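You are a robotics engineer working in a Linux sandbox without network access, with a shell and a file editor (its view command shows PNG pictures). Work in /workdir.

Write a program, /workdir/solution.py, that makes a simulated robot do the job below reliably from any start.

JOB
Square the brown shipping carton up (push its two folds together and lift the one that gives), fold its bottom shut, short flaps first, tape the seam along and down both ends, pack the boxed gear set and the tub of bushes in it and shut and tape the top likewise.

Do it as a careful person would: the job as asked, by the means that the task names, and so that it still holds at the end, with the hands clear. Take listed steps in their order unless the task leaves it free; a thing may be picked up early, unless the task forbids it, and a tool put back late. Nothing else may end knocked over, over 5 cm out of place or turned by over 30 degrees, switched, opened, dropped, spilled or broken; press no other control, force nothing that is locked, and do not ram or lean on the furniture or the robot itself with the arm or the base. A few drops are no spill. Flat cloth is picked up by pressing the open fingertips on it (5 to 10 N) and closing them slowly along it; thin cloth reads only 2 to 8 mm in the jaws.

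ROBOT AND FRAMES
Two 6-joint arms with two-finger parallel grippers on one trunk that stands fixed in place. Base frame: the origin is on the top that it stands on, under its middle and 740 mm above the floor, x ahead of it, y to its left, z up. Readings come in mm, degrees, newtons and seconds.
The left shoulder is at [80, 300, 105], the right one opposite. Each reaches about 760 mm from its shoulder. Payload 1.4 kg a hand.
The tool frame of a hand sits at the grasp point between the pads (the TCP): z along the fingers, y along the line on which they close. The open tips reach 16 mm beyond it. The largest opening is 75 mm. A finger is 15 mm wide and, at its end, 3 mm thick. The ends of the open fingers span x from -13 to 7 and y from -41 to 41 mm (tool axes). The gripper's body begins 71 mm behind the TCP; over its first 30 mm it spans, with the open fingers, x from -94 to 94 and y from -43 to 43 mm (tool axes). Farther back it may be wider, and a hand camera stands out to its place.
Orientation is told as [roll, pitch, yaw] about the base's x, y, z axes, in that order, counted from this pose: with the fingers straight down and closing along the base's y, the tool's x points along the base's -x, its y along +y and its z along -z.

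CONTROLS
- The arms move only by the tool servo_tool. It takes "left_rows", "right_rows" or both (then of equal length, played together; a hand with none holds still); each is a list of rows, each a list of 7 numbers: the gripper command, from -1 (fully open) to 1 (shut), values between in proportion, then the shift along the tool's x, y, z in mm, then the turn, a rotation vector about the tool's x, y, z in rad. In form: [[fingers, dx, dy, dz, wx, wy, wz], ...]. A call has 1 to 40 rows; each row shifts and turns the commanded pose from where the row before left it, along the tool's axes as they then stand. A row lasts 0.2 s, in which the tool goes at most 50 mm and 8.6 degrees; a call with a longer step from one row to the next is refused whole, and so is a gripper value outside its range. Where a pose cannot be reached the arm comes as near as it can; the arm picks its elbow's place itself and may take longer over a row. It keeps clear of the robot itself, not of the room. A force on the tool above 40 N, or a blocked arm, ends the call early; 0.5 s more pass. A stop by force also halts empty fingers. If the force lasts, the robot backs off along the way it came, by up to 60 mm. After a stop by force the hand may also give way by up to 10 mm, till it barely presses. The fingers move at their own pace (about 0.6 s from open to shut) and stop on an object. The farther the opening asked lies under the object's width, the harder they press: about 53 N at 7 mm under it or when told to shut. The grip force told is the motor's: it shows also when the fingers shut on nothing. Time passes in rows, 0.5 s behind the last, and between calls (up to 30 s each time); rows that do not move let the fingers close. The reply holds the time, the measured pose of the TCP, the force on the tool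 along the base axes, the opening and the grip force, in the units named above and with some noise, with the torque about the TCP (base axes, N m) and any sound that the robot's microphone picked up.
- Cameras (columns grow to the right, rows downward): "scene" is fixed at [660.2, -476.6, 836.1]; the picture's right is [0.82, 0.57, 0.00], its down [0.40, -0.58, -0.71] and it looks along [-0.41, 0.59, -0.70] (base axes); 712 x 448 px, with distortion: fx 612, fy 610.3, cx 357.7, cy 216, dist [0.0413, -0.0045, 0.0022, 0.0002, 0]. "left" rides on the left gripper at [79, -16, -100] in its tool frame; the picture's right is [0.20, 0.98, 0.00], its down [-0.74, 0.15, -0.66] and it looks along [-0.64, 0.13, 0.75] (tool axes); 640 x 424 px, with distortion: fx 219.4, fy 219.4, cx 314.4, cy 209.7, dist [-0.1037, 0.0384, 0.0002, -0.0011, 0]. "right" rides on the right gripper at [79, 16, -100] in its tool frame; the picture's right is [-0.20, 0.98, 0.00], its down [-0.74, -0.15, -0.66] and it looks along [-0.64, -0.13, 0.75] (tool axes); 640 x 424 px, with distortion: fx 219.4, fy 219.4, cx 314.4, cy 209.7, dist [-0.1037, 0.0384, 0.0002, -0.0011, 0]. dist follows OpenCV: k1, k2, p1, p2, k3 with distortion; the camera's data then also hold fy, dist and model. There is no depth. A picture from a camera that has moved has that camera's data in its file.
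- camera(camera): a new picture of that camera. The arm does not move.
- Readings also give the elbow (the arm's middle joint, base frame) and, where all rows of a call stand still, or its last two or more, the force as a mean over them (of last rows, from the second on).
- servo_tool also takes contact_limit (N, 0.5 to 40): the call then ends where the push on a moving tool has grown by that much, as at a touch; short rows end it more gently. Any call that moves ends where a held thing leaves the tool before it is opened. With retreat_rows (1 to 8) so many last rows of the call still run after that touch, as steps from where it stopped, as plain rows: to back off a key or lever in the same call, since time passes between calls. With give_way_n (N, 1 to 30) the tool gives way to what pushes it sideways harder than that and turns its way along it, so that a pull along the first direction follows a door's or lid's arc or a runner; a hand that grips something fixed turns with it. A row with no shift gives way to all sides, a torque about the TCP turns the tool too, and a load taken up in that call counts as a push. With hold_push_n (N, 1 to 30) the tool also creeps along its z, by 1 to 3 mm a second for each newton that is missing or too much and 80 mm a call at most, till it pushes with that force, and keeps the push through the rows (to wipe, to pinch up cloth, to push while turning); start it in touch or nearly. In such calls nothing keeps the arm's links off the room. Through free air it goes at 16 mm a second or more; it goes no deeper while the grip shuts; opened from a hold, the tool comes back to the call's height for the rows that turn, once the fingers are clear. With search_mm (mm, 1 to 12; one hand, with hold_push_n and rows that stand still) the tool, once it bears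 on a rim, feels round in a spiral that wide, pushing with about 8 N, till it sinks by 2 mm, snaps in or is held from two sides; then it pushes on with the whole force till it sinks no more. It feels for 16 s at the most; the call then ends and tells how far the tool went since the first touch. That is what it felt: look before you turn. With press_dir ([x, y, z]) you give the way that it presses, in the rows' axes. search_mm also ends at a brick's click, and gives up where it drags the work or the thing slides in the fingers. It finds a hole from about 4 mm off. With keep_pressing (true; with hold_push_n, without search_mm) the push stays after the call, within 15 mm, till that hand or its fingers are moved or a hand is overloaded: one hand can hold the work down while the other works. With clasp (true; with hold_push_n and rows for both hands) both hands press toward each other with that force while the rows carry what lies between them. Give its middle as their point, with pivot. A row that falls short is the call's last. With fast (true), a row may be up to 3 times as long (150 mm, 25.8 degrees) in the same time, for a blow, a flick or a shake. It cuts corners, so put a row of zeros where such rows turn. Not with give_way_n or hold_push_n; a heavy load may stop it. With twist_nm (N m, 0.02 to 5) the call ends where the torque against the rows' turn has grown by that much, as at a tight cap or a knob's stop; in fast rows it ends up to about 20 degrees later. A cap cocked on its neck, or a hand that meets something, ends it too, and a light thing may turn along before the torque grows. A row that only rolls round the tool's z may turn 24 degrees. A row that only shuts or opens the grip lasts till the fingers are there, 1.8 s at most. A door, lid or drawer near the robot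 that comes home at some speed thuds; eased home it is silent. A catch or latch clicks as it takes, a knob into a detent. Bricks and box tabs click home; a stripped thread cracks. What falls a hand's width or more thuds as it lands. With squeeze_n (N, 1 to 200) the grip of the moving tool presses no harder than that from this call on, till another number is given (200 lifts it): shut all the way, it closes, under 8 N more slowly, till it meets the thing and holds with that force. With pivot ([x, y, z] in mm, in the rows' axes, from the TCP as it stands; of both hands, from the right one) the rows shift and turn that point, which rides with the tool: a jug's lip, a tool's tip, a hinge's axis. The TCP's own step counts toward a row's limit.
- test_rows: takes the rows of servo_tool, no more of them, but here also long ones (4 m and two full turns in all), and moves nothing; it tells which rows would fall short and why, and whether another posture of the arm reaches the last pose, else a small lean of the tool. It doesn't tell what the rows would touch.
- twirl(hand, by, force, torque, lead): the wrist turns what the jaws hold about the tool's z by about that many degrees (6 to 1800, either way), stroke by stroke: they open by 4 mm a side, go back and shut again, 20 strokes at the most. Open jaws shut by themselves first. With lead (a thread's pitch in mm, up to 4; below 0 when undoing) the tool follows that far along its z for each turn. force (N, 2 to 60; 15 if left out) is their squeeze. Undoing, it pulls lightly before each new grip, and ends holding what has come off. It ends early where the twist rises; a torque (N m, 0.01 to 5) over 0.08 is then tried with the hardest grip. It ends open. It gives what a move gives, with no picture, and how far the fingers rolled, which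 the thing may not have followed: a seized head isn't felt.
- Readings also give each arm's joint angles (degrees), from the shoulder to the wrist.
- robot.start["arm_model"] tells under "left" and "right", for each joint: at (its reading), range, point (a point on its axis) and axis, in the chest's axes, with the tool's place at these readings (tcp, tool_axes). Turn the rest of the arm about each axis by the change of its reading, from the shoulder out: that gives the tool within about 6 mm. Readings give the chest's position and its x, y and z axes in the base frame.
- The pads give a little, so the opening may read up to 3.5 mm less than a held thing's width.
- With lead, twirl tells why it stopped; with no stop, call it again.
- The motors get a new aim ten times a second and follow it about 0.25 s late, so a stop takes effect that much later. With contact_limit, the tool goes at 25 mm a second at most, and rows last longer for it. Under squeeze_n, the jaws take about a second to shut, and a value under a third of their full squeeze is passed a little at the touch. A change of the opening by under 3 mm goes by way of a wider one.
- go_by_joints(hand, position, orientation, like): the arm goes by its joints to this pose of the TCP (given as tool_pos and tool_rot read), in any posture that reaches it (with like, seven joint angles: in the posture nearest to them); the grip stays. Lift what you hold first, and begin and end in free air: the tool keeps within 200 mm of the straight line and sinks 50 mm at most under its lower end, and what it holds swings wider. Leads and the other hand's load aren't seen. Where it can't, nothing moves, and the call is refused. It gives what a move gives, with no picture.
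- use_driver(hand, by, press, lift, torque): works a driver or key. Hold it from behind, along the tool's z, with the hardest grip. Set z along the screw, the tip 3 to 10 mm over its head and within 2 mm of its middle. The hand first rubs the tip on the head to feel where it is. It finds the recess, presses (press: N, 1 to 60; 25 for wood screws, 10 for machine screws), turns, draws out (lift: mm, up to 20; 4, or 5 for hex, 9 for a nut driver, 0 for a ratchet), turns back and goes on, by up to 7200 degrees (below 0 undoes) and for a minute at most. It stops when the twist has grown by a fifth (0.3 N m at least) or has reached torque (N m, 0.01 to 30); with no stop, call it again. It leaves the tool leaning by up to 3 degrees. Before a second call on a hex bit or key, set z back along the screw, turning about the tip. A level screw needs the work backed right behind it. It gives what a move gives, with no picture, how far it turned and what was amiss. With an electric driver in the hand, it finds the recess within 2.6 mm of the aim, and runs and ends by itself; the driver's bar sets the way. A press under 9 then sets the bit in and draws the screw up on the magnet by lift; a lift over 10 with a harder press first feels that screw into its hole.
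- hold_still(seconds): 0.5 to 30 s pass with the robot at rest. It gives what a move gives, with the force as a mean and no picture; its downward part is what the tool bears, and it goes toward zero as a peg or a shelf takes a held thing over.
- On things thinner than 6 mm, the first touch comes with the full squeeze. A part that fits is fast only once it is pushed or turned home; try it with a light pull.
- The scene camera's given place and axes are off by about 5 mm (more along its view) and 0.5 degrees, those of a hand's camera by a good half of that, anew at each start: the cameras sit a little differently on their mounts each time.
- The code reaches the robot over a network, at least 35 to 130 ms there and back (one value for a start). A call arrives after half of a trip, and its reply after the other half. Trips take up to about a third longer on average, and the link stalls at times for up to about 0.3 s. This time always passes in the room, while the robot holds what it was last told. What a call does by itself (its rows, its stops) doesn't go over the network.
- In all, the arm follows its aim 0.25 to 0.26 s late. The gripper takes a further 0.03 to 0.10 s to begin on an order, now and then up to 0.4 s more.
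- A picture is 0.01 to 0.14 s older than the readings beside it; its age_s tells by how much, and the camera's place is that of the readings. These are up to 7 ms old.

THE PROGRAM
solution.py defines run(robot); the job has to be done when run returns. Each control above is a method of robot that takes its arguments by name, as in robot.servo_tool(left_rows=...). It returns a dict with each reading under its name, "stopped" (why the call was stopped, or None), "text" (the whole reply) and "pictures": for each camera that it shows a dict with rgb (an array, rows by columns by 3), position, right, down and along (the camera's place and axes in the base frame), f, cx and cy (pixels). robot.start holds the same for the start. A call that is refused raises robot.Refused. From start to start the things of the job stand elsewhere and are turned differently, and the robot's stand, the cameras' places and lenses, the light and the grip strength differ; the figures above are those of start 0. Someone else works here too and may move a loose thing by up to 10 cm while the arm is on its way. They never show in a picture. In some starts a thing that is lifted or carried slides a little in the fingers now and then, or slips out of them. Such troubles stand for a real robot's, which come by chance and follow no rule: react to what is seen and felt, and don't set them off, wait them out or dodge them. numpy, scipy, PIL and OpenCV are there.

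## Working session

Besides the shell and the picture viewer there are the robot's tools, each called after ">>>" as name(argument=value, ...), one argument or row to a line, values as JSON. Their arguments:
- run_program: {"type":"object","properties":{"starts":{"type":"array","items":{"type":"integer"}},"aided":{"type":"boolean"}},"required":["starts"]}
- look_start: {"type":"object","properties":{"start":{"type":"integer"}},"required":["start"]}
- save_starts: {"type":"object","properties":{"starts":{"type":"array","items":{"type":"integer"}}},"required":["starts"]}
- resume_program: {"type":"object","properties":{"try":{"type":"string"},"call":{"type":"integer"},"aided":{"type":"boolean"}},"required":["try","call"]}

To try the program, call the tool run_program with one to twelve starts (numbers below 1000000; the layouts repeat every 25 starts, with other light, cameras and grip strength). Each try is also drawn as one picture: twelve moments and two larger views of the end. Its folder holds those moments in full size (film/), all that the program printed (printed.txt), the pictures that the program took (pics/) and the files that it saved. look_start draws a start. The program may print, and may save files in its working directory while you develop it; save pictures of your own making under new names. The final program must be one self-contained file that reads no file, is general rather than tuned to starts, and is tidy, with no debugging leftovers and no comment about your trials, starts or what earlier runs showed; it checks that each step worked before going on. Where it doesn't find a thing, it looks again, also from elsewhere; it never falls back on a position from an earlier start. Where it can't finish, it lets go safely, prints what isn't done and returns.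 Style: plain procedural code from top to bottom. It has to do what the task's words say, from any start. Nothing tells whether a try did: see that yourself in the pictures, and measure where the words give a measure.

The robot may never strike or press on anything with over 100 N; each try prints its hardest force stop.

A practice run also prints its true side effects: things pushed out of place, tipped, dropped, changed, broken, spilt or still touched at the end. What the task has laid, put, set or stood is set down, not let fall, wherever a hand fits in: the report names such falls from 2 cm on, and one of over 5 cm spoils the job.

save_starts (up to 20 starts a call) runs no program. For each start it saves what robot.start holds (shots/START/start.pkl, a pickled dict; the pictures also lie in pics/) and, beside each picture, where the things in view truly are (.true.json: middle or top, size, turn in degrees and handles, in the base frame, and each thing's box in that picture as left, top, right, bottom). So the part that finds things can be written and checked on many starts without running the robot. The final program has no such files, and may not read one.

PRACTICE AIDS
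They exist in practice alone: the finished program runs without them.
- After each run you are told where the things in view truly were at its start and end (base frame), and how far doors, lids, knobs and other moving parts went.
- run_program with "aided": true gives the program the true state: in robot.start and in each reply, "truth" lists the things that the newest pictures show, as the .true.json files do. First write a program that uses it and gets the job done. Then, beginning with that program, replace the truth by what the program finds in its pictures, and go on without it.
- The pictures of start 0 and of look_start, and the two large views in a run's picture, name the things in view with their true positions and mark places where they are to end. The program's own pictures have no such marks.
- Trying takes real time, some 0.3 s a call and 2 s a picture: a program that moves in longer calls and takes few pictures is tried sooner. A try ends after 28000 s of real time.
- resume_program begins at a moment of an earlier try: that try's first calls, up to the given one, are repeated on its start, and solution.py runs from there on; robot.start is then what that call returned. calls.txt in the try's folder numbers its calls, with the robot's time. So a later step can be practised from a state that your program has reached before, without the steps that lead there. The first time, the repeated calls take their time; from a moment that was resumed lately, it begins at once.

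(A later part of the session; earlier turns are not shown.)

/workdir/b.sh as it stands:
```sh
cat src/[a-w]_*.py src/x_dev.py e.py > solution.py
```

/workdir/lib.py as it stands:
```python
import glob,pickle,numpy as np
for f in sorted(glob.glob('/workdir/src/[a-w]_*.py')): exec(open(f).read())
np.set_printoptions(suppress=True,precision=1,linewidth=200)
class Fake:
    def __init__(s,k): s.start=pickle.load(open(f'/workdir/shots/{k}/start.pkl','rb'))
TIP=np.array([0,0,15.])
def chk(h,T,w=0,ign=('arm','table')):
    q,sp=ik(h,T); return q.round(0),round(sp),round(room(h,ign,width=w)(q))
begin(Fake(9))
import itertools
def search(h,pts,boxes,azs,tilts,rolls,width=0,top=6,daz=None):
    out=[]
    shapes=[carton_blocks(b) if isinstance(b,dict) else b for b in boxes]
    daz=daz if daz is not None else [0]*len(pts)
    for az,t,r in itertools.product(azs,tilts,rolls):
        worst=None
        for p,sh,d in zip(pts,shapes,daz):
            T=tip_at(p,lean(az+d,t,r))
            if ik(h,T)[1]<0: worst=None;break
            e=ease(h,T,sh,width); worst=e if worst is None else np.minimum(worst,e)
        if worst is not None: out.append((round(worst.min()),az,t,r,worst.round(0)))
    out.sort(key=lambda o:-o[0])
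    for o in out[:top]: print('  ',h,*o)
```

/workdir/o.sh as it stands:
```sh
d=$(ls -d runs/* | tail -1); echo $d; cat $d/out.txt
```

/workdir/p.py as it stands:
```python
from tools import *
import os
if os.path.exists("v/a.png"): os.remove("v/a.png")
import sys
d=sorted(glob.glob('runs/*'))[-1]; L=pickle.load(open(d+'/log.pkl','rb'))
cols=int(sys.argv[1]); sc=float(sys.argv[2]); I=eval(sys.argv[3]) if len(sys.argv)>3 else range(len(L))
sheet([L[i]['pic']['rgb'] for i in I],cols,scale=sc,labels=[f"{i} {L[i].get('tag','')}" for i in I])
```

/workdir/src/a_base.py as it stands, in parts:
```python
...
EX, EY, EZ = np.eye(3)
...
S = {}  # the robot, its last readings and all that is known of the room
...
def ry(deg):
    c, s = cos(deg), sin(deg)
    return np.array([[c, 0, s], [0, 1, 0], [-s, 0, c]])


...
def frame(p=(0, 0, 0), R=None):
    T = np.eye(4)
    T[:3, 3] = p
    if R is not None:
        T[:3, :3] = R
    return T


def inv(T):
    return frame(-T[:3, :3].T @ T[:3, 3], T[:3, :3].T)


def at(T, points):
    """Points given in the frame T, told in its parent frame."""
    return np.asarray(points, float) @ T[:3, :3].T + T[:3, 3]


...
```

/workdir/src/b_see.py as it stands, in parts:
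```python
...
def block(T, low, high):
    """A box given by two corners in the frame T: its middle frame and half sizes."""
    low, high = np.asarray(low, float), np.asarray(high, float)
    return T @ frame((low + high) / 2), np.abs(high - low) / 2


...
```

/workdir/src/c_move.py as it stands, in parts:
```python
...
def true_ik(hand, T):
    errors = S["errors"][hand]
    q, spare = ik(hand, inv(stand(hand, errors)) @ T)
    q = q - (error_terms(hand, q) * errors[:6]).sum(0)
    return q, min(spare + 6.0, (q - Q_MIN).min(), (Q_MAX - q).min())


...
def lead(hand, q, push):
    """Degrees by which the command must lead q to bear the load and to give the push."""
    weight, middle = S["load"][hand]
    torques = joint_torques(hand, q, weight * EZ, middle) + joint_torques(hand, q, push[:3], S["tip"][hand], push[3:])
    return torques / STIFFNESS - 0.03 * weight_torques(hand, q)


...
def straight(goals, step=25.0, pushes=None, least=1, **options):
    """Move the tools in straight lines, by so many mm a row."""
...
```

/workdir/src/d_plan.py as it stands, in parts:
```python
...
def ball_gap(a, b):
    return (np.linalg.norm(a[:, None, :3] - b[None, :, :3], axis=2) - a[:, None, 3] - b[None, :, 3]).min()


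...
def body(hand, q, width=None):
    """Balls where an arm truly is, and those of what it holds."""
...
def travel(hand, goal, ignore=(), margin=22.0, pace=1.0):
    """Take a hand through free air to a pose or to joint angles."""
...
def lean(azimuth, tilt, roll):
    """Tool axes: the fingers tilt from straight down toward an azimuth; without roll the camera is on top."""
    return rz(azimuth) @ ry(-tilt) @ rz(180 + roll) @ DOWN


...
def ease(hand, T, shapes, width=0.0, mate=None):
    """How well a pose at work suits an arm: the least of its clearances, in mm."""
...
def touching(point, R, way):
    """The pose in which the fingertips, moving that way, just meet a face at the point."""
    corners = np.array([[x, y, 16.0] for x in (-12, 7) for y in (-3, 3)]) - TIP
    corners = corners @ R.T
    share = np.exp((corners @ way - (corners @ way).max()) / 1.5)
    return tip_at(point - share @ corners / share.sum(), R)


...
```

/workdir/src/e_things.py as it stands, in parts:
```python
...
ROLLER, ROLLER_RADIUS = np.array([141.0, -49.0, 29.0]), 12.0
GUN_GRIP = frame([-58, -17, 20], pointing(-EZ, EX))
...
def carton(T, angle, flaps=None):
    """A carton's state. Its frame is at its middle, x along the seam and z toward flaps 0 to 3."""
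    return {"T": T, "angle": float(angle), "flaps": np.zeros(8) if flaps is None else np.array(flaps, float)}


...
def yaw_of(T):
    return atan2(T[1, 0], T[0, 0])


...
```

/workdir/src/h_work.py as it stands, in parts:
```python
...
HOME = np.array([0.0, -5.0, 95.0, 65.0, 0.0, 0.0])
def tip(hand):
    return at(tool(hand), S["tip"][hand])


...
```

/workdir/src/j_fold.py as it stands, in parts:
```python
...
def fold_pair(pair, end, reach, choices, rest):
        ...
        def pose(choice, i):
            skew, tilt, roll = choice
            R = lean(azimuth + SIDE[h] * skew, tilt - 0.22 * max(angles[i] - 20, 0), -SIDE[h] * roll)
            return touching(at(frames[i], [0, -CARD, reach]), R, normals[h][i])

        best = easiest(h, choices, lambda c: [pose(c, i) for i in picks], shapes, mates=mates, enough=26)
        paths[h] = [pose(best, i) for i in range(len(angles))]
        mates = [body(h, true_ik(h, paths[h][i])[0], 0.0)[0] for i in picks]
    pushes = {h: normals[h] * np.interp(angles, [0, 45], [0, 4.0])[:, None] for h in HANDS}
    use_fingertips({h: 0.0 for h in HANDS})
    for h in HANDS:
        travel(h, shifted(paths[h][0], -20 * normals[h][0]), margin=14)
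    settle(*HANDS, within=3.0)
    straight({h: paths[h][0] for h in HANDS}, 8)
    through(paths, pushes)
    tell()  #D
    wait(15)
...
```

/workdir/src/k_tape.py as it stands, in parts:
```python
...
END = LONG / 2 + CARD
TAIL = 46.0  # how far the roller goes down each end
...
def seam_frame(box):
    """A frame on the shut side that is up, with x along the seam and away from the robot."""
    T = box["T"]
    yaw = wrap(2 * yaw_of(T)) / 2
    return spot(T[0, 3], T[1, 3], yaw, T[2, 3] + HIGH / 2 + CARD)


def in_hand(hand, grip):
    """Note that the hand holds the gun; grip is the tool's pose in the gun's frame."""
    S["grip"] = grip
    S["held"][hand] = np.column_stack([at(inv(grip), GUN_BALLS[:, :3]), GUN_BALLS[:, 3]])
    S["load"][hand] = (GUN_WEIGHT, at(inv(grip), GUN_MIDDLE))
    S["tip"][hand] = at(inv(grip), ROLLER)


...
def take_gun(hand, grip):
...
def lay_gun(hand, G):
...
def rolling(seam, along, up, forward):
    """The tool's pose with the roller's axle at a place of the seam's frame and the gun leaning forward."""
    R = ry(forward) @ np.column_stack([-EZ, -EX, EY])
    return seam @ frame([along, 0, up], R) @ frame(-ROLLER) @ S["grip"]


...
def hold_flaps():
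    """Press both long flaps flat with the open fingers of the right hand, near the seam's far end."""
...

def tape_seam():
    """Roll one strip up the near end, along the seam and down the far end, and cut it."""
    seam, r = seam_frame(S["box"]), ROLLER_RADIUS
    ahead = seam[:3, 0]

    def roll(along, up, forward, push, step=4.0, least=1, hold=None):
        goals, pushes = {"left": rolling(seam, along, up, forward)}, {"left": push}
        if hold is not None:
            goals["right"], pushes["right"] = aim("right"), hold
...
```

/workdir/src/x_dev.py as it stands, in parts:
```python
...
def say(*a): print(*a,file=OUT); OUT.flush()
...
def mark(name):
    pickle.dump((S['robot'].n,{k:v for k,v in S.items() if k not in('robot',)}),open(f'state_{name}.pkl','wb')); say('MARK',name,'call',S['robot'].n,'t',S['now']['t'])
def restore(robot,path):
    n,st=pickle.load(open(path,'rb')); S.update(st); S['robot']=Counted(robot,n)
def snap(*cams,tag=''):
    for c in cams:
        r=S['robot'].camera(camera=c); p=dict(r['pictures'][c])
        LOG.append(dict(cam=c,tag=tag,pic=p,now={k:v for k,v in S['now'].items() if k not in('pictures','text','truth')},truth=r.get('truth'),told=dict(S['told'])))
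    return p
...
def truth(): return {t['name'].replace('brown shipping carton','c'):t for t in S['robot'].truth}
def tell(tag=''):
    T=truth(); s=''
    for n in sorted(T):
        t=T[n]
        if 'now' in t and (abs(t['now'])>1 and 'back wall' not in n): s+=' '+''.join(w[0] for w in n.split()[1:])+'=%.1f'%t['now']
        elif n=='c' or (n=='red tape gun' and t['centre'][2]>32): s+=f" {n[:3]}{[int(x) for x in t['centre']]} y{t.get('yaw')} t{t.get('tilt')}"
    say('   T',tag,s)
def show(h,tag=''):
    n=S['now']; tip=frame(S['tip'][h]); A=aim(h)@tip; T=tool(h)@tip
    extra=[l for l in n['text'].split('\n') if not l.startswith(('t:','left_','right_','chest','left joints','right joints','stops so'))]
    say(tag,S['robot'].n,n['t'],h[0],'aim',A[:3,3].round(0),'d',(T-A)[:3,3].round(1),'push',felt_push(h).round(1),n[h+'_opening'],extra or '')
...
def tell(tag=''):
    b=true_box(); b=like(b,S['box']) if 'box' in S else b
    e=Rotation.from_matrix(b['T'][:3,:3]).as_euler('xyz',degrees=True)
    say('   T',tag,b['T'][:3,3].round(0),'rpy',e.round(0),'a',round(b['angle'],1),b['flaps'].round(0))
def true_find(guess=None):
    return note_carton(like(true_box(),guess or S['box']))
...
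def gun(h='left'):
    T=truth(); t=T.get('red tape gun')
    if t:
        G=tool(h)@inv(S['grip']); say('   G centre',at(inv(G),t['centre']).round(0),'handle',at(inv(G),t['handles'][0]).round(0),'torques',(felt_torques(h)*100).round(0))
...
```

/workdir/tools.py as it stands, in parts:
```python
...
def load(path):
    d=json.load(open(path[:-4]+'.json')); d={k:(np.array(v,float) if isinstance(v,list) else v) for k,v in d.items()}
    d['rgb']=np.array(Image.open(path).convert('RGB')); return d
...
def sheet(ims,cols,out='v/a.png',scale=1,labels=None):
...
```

>>> resume_program(
  try="038_start9",
  call=106,
  aided=true,
)

```text
start 9: the program ran to its end; ended at 313 s after 38 calls; force stops 0; side effects: order box back bottom is still touched; order box front bottom is still touched; order gun is still touched; picture: runs/045_start9/film.png
truly, at the start (base frame, mm): brown shipping carton middle [215.0, 140.0, 2.0], turned 90.0 degrees; boxed gear set middle [346.0, -104.0, 18.0], turned 88.0 degrees; brown shipping carton inside top [257.0, 140.0, 79.0], turned 90.0 degrees; tub of bushes middle [132.0, -51.0, 19.0], turned 80.0 degrees; brown shipping carton back bottom flap middle [301.0, 290.0, 11.0], turned to 0.0 degrees (shut 90.0, open 0.0); blue plug middle [325.0, -444.0, 7.0], turned -90.0 degrees; brown shipping carton back wall middle [215.0, 290.0, 11.0], turned to 178.0 degrees (shut 90.0, open 0.0); brown shipping carton front bottom flap middle [301.0, 140.0, 2.0], turned to 0.0 degrees (shut 90.0, open 0.0); brown shipping carton left bottom flap middle [297.0, 110.0, 8.0], turned to 0.0 degrees (shut 90.0, open 0.0); blue plug middle [325.0, -496.0, 7.0], turned -90.0 degrees; brown shipping carton left wall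 middle [215.0, 110.0, 8.0], turned to 2.0 degrees (shut 90.0, open 0.0); brown shipping carton back top flap middle [129.0, 290.0, 11.0], turned to 0.0 degrees (shut 90.0, open 0.0); blue motor lead middle [201.0, -470.0, 3.0]; brown shipping carton front top flap middle [129.0, 140.0, 2.0], turned to 0.0 degrees (shut 90.0, open 0.0); brown shipping carton left top flap middle [133.0, 110.0, 8.0], turned to 0.0 degrees (shut 90.0, open 0.0); red tape gun middle [186.0, 541.0, 29.0], turned -170.0 degrees
truly, at the end (base frame, mm): brown shipping carton middle [310.0, 23.0, 124.0], turned 35.0 degrees; brown shipping carton inside top [266.0, 85.0, 166.0], turned 35.0 degrees; brown shipping carton right bottom flap middle [322.0, 125.0, 168.0], turned to 90.0 degrees (shut 90.0, open 0.0); brown shipping carton back bottom flap middle [243.0, 117.0, 175.0], turned to 86.1 degrees (shut 90.0, open 0.0); brown shipping carton front bottom flap middle [288.0, 54.0, 172.0], turned to 90.3 degrees (shut 90.0, open 0.0); brown shipping carton right wall middle [353.0, 147.0, 124.0], turned to 89.9 degrees (shut 90.0, open 0.0); red tape gun middle [190.0, 545.0, 105.0], turned -170.0 degrees; brown shipping carton back wall middle [221.0, 148.0, 124.0], turned to 90.1 degrees (shut 90.0, open 0.0); brown shipping carton left bottom flap middle [209.0, 46.0, 168.0], turned to 90.0 degrees (shut 90.0, open 0.0); brown shipping carton right top flap middle [353.0, 147.0, 42.0], turned to -0.0 degrees (shut 90.0, open 0.0); brown shipping carton left wall middle [178.0, 24.0, 124.0], turned to 89.9 degrees (shut 90.0, open 0.0); brown shipping carton back top flap middle [221.0, 149.0, 38.0], turned to -0.9 degrees (shut 90.0, open 0.0); brown shipping carton front top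 flap middle [309.0, 23.0, 38.0], turned to 1.5 degrees (shut 90.0, open 0.0); brown shipping carton left top flap middle [178.0, 24.0, 42.0], turned to -0.0 degrees (shut 90.0, open 0.0)
truly, parts that move: brown shipping carton back bottom flap turns from 90 (shut) to 0 (open) degrees: 0 at the start, -1.3 to 86.1 on the way, 86.1 at the end; brown shipping carton back wall turns from 90 (shut) to 0 (open) degrees: 178 at the start, 90.1 to 178 on the way, 90.1 at the end; brown shipping carton front bottom flap turns from 90 (shut) to 0 (open) degrees: 0 at the start, -1.5 to 90.3 on the way, 90.3 at the end; brown shipping carton left bottom flap turns from 90 (shut) to 0 (open) degrees: 0 at the start, 0 to 146 on the way, 90 at the end; brown shipping carton left wall turns from 90 (shut) to 0 (open) degrees: 2 at the start, 2 to 89.9 on the way, 89.9 at the end; brown shipping carton back top flap turns from 90 (shut) to 0 (open) degrees: 0 at the start, -3 to 0.3 on the way, -0.9 at the end; brown shipping carton front top flap turns from 90 (shut) to 0 (open) degrees: 0 at the start, 0 to 5.2 on the way, 1.5 at the end; brown shipping carton left top flap turns from 90 (shut) to 0 (open) degrees: 0 at the start, 0 to 0 on the way, -0 at the end
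```

```bash
cd /workdir; sh o.sh; python3 p.py 4 0.55
```

```text
runs/045_start9
easiest left 24 [-90.  50. -35.]
easiest right 24 [  90.   42. -135.]
ANCHOR left [ 0.1 -0.2  0.3  7.8 -0.5  0.1]
ANCHOR right [-1.6  1.8 -1.5  4.   1.4 -4.1]
slack 8.1
  on [-1. -7. 17.] [ 8. -7. 18.]
  on [-13.  -8.  17.] [ 1. -3. 22.]
   T  [246.  96. 124.] rpy [-0.  0. 44.] a 87.4 [89. 93. -1. -1. -0. -0.  1.  0.]
   T  [247.  97. 124.] rpy [-0. -0. 44.] a 87.4 [89. 92. -1. -1. -0. -0.  1.  0.]
easiest left 29 [ -75.   42. -135.]
easiest right 31 [  90.   58. -135.]
slack 9.3
  on [ 1. -5. 23.] [-2. -4. 25.]
  on [ 1. -5. 23.] [-1. -4. 25.]
   T  [255.  89. 124.] rpy [ 0.  0. 39.] a 87.7 [88. 90. -1. -1. -0. -0.  1.  0.]
   T  [255.  89. 124.] rpy [ 0.  0. 39.] a 87.9 [88. 90. -1. -1. -0. -0.  1.  0.]
easiest left 26 [ 30  68 180]
easiest right 29 [30 60 90]
   T  [268.  89. 123.] rpy [ 0. -0. 35.] a 87.4 [90. 90. 89. 72. -0. -0.  5. -3.]
 127 285.6 l aim [243. 111. 180.] d [ 0.7 14.8  5.5] push [ 2.7 -4.2 -7.6] 0.0 
 127 285.6 r aim [266.  67. 176.] d [14.  -2.4 -4.5] push [-2.1  0.7 -4.2] 0.0 
   T  [268.  89. 123.] rpy [ 0. -0. 35.] a 87.4 [90. 90. 90. 72. -0. -0.  5. -3.]
   T  [266.  85. 123.] rpy [ 0. -0. 35.] a 89.8 [88. 90. 53. 42. -0. -0.  2. -1.]
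MARK long call 130 t 288.4
easiest right 35 [35 48]
 135 300.8 r aim [319. 128. 178.] d [-12.2   6.1  -3.1] push [ 1.6 -0.4 -8.8] 74.8 
   T  [265.  86. 123.] rpy [-0. -0. 35.] a 89.9 [90. 90. 90. 86. -0. -0.  1. -0.]
MARK gun call 144 t 313.1
Traceback (most recent call last):
  File "solution.py", line 1149, in run
    try: trial(robot)
  File "solution.py", line 1217, in trial
    tape_seam(); tell()
  File "solution.py", line 1061, in tape_seam
    travel("left", rolling(seam, -END - r - 22, -TAIL, 5), margin=20, pace=0.6)
  File "solution.py", line 574, in travel
    way = route(hand, S["aim"][hand], goal, room(hand, ignore), margin)
  File "solution.py", line 562, in route
    raise Trouble("the %s arm finds no free way" % hand)
<run_path>.Trouble: the left arm finds no free way


real 66
```

View /workdir/v/a.png

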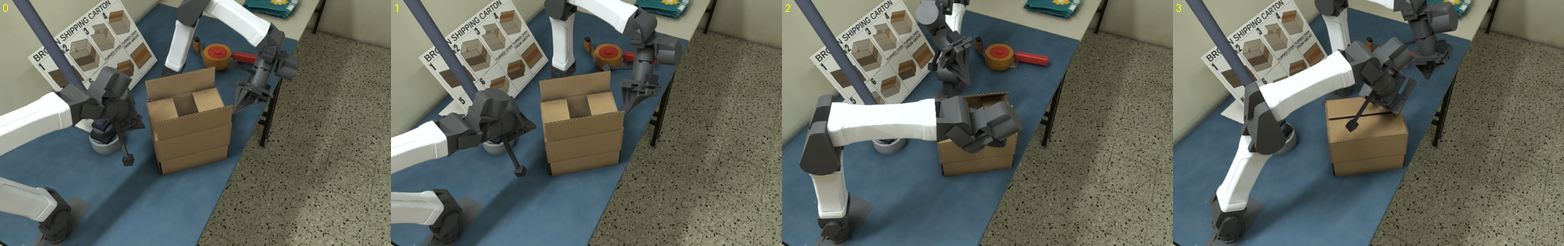

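```bash
cd /workdir; python3 - <<'E'
s=open('src/k_tape.py').read()
s=s.replace('''def tape_seam():''','''def bring_gun():
    """Hang the gun before the carton's near end, by way of the air over the carton."""
    seam = seam_frame(S["box"])
    travel("left", rolling(seam, -40, 105, 12), margin=25, pace=0.7)
    straight({"left": rolling(seam, -END - ROLLER_RADIUS - 28, 100, 8)}, 14)
    straight({"left": rolling(seam, -END - ROLLER_RADIUS - 24, -TAIL, 7)}, 16)


def tape_seam():''')
s=s.replace('''    travel("left", rolling(seam, -END - r - 22, -TAIL, 5), margin=20, pace=0.6)
''','''    straight({"left": rolling(seam, -END - r - 16, -TAIL, 5)}, 6)
''')
open('src/k_tape.py','w').write(s)
s=open('src/j_fold.py').read()
s=s.replace("np.interp(angles, [0, 45], [0, 4.0])","np.interp(angles, [0, 45, 90], [0, 200 / reach, 260 / reach])")
open('src/j_fold.py','w').write(s)
E
cat > e.py <<'E'
def trial(robot):
    restore(robot,'/workdir/runs/045_start9/state_long.pkl')
    G=S['gun']
    travel('left',HOME); travel('right',HOME)
    take_gun('left',GUN_GRIP@frame(R=ry(-4)))
    bring_gun(); snap('scene'); gun()
    hold_flaps(); show('right'); snap('scene'); true_find(); tell()
    mark('gun')
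    tape_seam(); tell()
    travel('right',HOME)
    lay_gun('left',G); snap('scene'); say(truth()['red tape gun']); true_find()
    mark('taped')
E
sh b.sh
```

```text
(no output)
```

>>> resume_program(
  try="045_start9",
  call=130,
  aided=true,
)

```text
start 9: the program ran to its end; ended at 346 s after 29 calls; force stops 0; side effects: order box back bottom is still touched; order box front bottom is still touched; order gun is still touched; picture: runs/046_start9/film.png
truly, at the start (base frame, mm): brown shipping carton middle [215.0, 140.0, 2.0], turned 90.0 degrees; boxed gear set middle [346.0, -104.0, 18.0], turned 88.0 degrees; brown shipping carton inside top [257.0, 140.0, 79.0], turned 90.0 degrees; tub of bushes middle [132.0, -51.0, 19.0], turned 80.0 degrees; brown shipping carton back bottom flap middle [301.0, 290.0, 11.0], turned to 0.0 degrees (shut 90.0, open 0.0); blue plug middle [325.0, -444.0, 7.0], turned -90.0 degrees; brown shipping carton back wall middle [215.0, 290.0, 11.0], turned to 178.0 degrees (shut 90.0, open 0.0); brown shipping carton front bottom flap middle [301.0, 140.0, 2.0], turned to 0.0 degrees (shut 90.0, open 0.0); brown shipping carton left bottom flap middle [297.0, 110.0, 8.0], turned to 0.0 degrees (shut 90.0, open 0.0); blue plug middle [325.0, -496.0, 7.0], turned -90.0 degrees; brown shipping carton left wall middle [215.0, 110.0, 8.0], turned to 2.0 degrees (shut 90.0, open 0.0); brown shipping carton back top flap middle [129.0, 290.0, 11.0], turned to 0.0 degrees (shut 90.0, open 0.0); blue motor lead middle [201.0, -470.0, 3.0]; brown shipping carton front top flap middle [129.0, 140.0, 2.0], turned to 0.0 degrees (shut 90.0, open 0.0); brown shipping carton left top flap middle [133.0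, 110.0, 8.0], turned to 0.0 degrees (shut 90.0, open 0.0); red tape gun middle [186.0, 541.0, 29.0], turned -170.0 degrees
truly, at the end (base frame, mm): brown shipping carton middle [319.0, 24.0, 124.0], turned 37.0 degrees; brown shipping carton inside top [273.0, 86.0, 166.0], turned 37.0 degrees; brown shipping carton right bottom flap middle [328.0, 127.0, 168.0], turned to 90.0 degrees (shut 90.0, open 0.0); brown shipping carton back bottom flap middle [250.0, 117.0, 174.0], turned to 87.2 degrees (shut 90.0, open 0.0); brown shipping carton front bottom flap middle [296.0, 55.0, 172.0], turned to 90.3 degrees (shut 90.0, open 0.0); brown shipping carton right wall middle [358.0, 150.0, 124.0], turned to 89.9 degrees (shut 90.0, open 0.0); red tape gun middle [159.0, 13.0, 289.0], turned -162.0 degrees; brown shipping carton back wall middle [227.0, 148.0, 124.0], turned to 90.1 degrees (shut 90.0, open 0.0); brown shipping carton left bottom flap middle [218.0, 45.0, 168.0], turned to 90.0 degrees (shut 90.0, open 0.0); brown shipping carton right top flap middle [359.0, 150.0, 42.0], turned to -0.0 degrees (shut 90.0, open 0.0); brown shipping carton left wall middle [187.0, 22.0, 124.0], turned to 89.9 degrees (shut 90.0, open 0.0); brown shipping carton back top flap middle [226.0, 148.0, 38.0], turned to -1.0 degrees (shut 90.0, open 0.0); brown shipping carton front top flap middle [318.0, 25.0, 38.0], turned to 1.4 degrees (shut 90.0, open 0.0); brown shipping carton left top flap middle [187.0, 22.0, 42.0], turned to -0.0 degrees (shut 90.0, open 0.0)
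truly, parts that move: brown shipping carton back bottom flap turns from 90 (shut) to 0 (open) degrees: 0 at the start, -1.3 to 87.3 on the way, 87.2 at the end; brown shipping carton back wall turns from 90 (shut) to 0 (open) degrees: 178 at the start, 90.1 to 178 on the way, 90.1 at the end; brown shipping carton front bottom flap turns from 90 (shut) to 0 (open) degrees: 0 at the start, -1.4 to 90.3 on the way, 90.3 at the end; brown shipping carton left bottom flap turns from 90 (shut) to 0 (open) degrees: 0 at the start, 0 to 92.2 on the way, 90 at the end; brown shipping carton left wall turns from 90 (shut) to 0 (open) degrees: 2 at the start, 2 to 89.9 on the way, 89.9 at the end; brown shipping carton back top flap turns from 90 (shut) to 0 (open) degrees: 0 at the start, -3 to 0.3 on the way, -1 at the end; brown shipping carton front top flap turns from 90 (shut) to 0 (open) degrees: 0 at the start, 0 to 5.2 on the way, 1.4 at the end; brown shipping carton left top flap turns from 90 (shut) to 0 (open) degrees: 0 at the start, 0 to 0 on the way, -0 at the end
The robot stopped short: ['left hand out of reach, approached as far as the arm can: row 9 (row 9: the arm would meet the other arm; short by 4.0 mm and 0.0 degrees)']
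```

```bash
cd /workdir; sh o.sh; python3 p.py 3 0.7
```

```text
runs/046_start9
   G centre [-2. -1. 28.] handle [-94. -20.  35.] torques [ 50. -47.  92. -19. -15.   0.]
easiest right 35 [35 48]
 147 330.8 r aim [319. 128. 178.] d [-11.5   6.4  -3.5] push [ 1.7 -0.  -9.5] 75.3 
   T  [268.  85. 123.] rpy [-0. -0. 36.] a 89.9 [90. 90. 90. 85. -0. -0.  1. -0.]
MARK gun call 148 t 330.8
   G centre [-1. -2. 29.] handle [-93. -20.  36.] torques [50. 48. 15. 11. -8. -4.]
   T  [268.  85. 123.] rpy [-0. -0. 36.] a 89.9 [90. 90. 90. 86. -0. -0.  1. -1.]
roll -121.0 -46.0 5 [-121.   -3.  -43.] [ 0.4  0.4 -0.6] 
roll -121.0 -46.0 5 [-117.   -2.  -44.] [ 4.4  3.5 -0.5] heard: rip
roll -118.62169161187435 -3 5 [-114.   -1.   -8.] [ 4.3  3.7 -0.5] heard: rip
   T  [270.  84. 123.] rpy [-0.  0. 37.] a 89.9 [90. 90. 90. 87. -0. -0.  1. -1.]
roll -118.62169161187435 3 5 [-118.   -1.   -2.] [ 0.7  0.4 -0.9] 
roll -118.62169161187435 14.0 5 [-116.    0.    9.] [ 1.3 -0.6 -1.5] 
roll -99.62169161187435 13.0 5 [-109.   -6.   15.] [0.4 1.7 0.1] 
roll -99.62169161187435 12.0 5 [-117.   15.  -18.] [ 3.   1.  -4.2] heard: rip
  ! 159 ['left hand out of reach, approached as far as the arm can: row 9 (row 9: the arm would meet the other arm; short by 4.0 mm and 0.0 degrees)']
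ution.py", line 1081, in tape_seam
    roll(near + 40, r, 8, -PRESS * EZ, 5)
  File "solution.py", line 1065, in roll
    straight(goals, step, pushes, least)
  File "solution.py", line 405, in straight
    return through({h: [between(start[h], T, (i + 1) / n) for i in range(n)] for h, T in goals.items()},
                   pushes, **options)
  File "solution.py", line 1192, in through
    if not m or n<=m+2: return _through(paths,pushes,**o)
  File "solution.py", line 397, in through
    return follow({h: [q for q, _ in path] for h, path in solved.items()}, pushes, **options)
  File "solution.py", line 389, in follow
    return send(told, **options)
  File "solution.py", line 1163, in send
    if not ok and not S.get('lenient'): raise Trouble('stopped '+S['now']['text'].split('\n')[-1])
<run_path>.Trouble: stopped chest axes: [[1.0, 0.0, 0.0001], [0.0, 1.0, 0.0], [-0.0001, 0.0, 1.0]]


real 48
```

View /workdir/v/a.png

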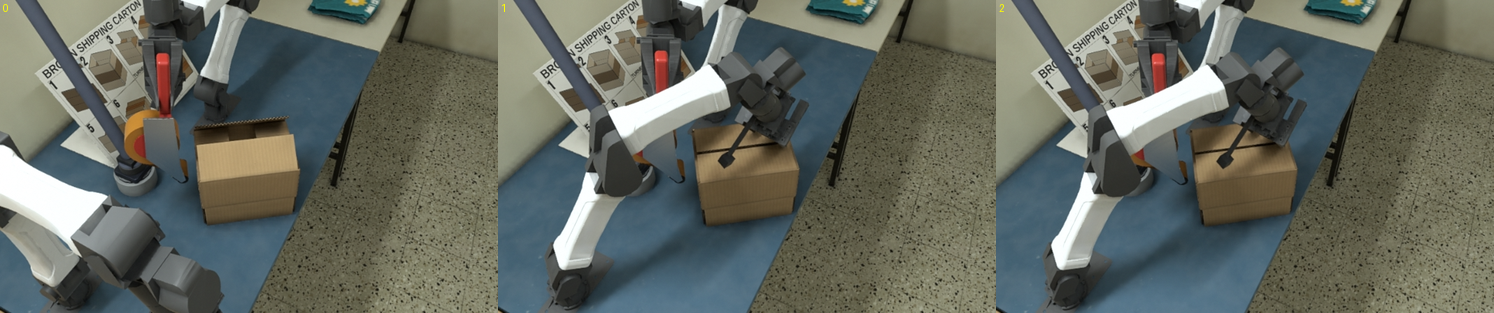

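```bash
cd /workdir; cat > t9.py <<'E'
exec(open('lib.py').read())
n,st=pickle.load(open('runs/046_start9/state_gun.pkl','rb')); S.update(st)
seam=seam_frame(S['box']); ah=seam[:3,0]
def led(h,T,f):
    q,sp=true_ik(h,T); return q,q+lead(h,q,np.r_[f,0,0,0]),sp
for skew,tilt,roll in ((48,35,180),(48,50,180),(48,60,180),(55,45,180),(60,35,180),(60,50,180),(60,60,180),(48,60,0),(55,65,0)):
  o=[]
  T=touching(at(seam,[65,0,-2]),lean(yaw_of(seam)+skew,tilt,roll),-EZ)
  for a,f,g in (((-121,-46,5),6.3*ah,-13*EZ-2.5*ah),((-121,-3,5),6.3*ah,-13*EZ-2.5*ah),((-95,12,5),-6.3*EZ,-9*EZ),((-67,12,8),-6.3*EZ,-9*EZ)):
    q,q2,_=led('left',rolling(seam,*a),f); p,p2,sp=led('right',T,g)
    o+=[round(ball_gap(np.vstack(body('left',q,22)),body('right',p,75)[0])),round(ball_gap(body('left',q2,22)[0],body('right',p2,75)[0])),round(ball_gap(body('left',q2,22)[0],body('right',p,75)[0])),'|']
  print(skew,tilt,roll,round(sp),ease('right',T,[block(seam,[-109,-79,-175],[109,79,0])],75).round(),*o)
E
python3 t9.py
cat > e.py <<'E'
def trial(robot):
    restore(robot,'/workdir/runs/043_start9/state_half.pkl')
    h='left'; seam=seam_frame(S['box']); ex=seam[:3,0]; r=ROLLER_RADIUS; in_hand(h,S['grip'])
    x=at(inv(seam),tip(h))[0]; say(x)
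    for j in (17,21,25,29,33,37):
        S['heard']=''
        straight({h:rolling(seam,x,r,3)},6,{h:-EZ},least=3); x+=j
        straight({h:rolling(seam,x,r,3)},6); a=at(inv(seam),tip(h))[0]
        straight({h:rolling(seam,x,r,3)},6,{h:-6*EZ},least=3); say(j,round(a,1),at(inv(seam),tip(h)).round(1),S['heard'])
    snap('scene')
E
sh b.sh
```

```text
48 35 180 22 [ 37. 143. 156. 115.  50.] 41 30 47 | 38 35 30 | 28 25 33 | 17 11 24 |
48 50 180 52 [ 96. 164. 169. 139.  17.] 56 43 43 | 48 59 42 | 32 42 35 | 17 26 26 |
48 60 180 61 [114. 172. 163. 149.   4.] 56 58 52 | 46 85 65 | 36 59 49 | 32 56 44 |
55 45 180 38 [ 69. 161. 165. 133.  33.] 59 46 56 | 55 54 48 | 41 43 45 | 26 28 28 |
60 35 180 14 [ 20. 145. 150. 115.  55.] 48 35 50 | 43 42 41 | 31 31 36 | 23 21 28 |
60 50 180 43 [ 79. 169. 166. 140.  31.] 70 58 63 | 64 69 60 | 50 55 56 | 35 41 39 |
60 60 180 49 [ 90. 182. 163. 150.  25.] 80 76 69 | 67 93 78 | 56 75 66 | 42 64 58 |
48 60 0 -37 [-81. 184. 155. 145. -20.] 62 113 97 | 63 138 125 | 43 118 104 | 18 125 89 |
55 65 0 -33 [-73. 193. 146. 133. -29.] 72 124 117 | 74 147 137 | 53 128 125 | 26 141 96 |
```

>>> resume_program(
  try="043_start9",
  call=183,
  aided=true,
)

```text
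start 9: the program ran to its end; ended at 392 s after 19 calls; force stops 0; side effects: order gun is still touched; picture: runs/047_start9/film.png
truly, at the start (base frame, mm): brown shipping carton middle [215.0, 140.0, 2.0], turned 90.0 degrees; boxed gear set middle [346.0, -104.0, 18.0], turned 88.0 degrees; brown shipping carton inside top [257.0, 140.0, 79.0], turned 90.0 degrees; tub of bushes middle [132.0, -51.0, 19.0], turned 80.0 degrees; brown shipping carton back bottom flap middle [301.0, 290.0, 11.0], turned to 0.0 degrees (shut 90.0, open 0.0); blue plug middle [325.0, -444.0, 7.0], turned -90.0 degrees; brown shipping carton back wall middle [215.0, 290.0, 11.0], turned to 178.0 degrees (shut 90.0, open 0.0); brown shipping carton front bottom flap middle [301.0, 140.0, 2.0], turned to 0.0 degrees (shut 90.0, open 0.0); brown shipping carton left bottom flap middle [297.0, 110.0, 8.0], turned to 0.0 degrees (shut 90.0, open 0.0); blue plug middle [325.0, -496.0, 7.0], turned -90.0 degrees; brown shipping carton left wall middle [215.0, 110.0, 8.0], turned to 2.0 degrees (shut 90.0, open 0.0); brown shipping carton back top flap middle [129.0, 290.0, 11.0], turned to 0.0 degrees (shut 90.0, open 0.0); blue motor lead middle [201.0, -470.0, 3.0]; brown shipping carton front top flap middle [129.0, 140.0, 2.0], turned to 0.0 degrees (shut 90.0, open 0.0); brown shipping carton left top flap middle [133.0, 110.0, 8.0], turned to 0.0 degrees (shut 90.0, open 0.0); red tape gun middle [186.0, 541.0, 29.0], turned -170.0 degrees
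truly, at the end (base frame, mm): brown shipping carton middle [259.0, -171.0, 124.0], turned 2.0 degrees; boxed gear set middle [349.0, -310.0, 18.0], turned 88.0 degrees; brown shipping carton inside top [256.0, -94.0, 166.0], turned 2.0 degrees; tub of bushes middle [248.0, -336.0, 19.0], turned 80.0 degrees; red tape gun middle [315.0, -92.0, 330.0], turned -179.0 degrees; brown shipping carton front bottom flap middle [258.0, -133.0, 172.0], turned to 90.1 degrees (shut 90.0, open 0.0); brown shipping carton right bottom flap middle [327.0, -90.0, 168.0], turned to 90.0 degrees (shut 90.0, open 0.0); brown shipping carton right wall middle [365.0, -90.0, 124.0], turned to 88.2 degrees (shut 90.0, open 0.0); brown shipping carton front top flap middle [259.0, -170.0, 38.0], turned to 1.8 degrees (shut 90.0, open 0.0); blue plug middle [325.0, -444.0, 7.0], turned -90.0 degrees; brown shipping carton back bottom flap middle [259.0, -55.0, 172.0], turned to 90.1 degrees (shut 90.0, open 0.0); brown shipping carton right top flap middle [365.0, -90.0, 42.0], turned to -0.0 degrees (shut 90.0, open 0.0); brown shipping carton left bottom flap middle [190.0, -98.0, 168.0], turned to 89.8 degrees (shut 90.0, open 0.0); blue plug middle [325.0, -496.0, 7.0], turned -90.0 degrees; brown shipping carton back wall middle [257.0, -17.0, 124.0], turned to 91.8 degrees (shut 90.0, open 0.0); blue motor lead middle [201.0, -470.0, 3.0]
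truly, parts that move: brown shipping carton back bottom flap turns from 90 (shut) to 0 (open) degrees: 0 at the start, 0 to 90.2 on the way, 90.1 at the end; brown shipping carton back wall turns from 90 (shut) to 0 (open) degrees: 178 at the start, 91.7 to 178 on the way, 91.8 at the end; brown shipping carton front bottom flap turns from 90 (shut) to 0 (open) degrees: 0 at the start, 0 to 90.3 on the way, 90.1 at the end; brown shipping carton left bottom flap turns from 90 (shut) to 0 (open) degrees: 0 at the start, 0 to 90 on the way, 89.8 at the end; brown shipping carton left wall turns from 90 (shut) to 0 (open) degrees: 2 at the start, 2 to 2 on the way, 2 at the end; brown shipping carton back top flap turns from 90 (shut) to 0 (open) degrees: 0 at the start, 0 to 0 on the way, 0 at the end; brown shipping carton front top flap turns from 90 (shut) to 0 (open) degrees: 0 at the start, 0 to 1.9 on the way, 1.8 at the end; brown shipping carton left top flap turns from 90 (shut) to 0 (open) degrees: 0 at the start, 0 to 0 on the way, 0 at the end
```

```bash
cd /workdir; sh o.sh;  python3 -c "
from tools import *
d=sorted(glob.glob('runs/*'))[-1]; L=pickle.load(open(d+'/log.pkl','rb'))
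sheet([L[0]['pic']['rgb'][190:370,180:420]],1,scale=2)"
```

```text
runs/047_start9
-61.136119560581335
17 -48.2 [-47.2   0.7   9.9] heard: rip
21 -26.2 [-25.5  -0.1  10.1] heard: rip
25 -3.4 [-1.7 -1.1  9.6] heard: rip
29 25.5 [27.  -1.8 10.9] heard: rip
33 59.9 [61.9 -2.6 11.6] heard: rip
37 96.9 [97.5 -2.1 11.6] heard: rip
real 24
```

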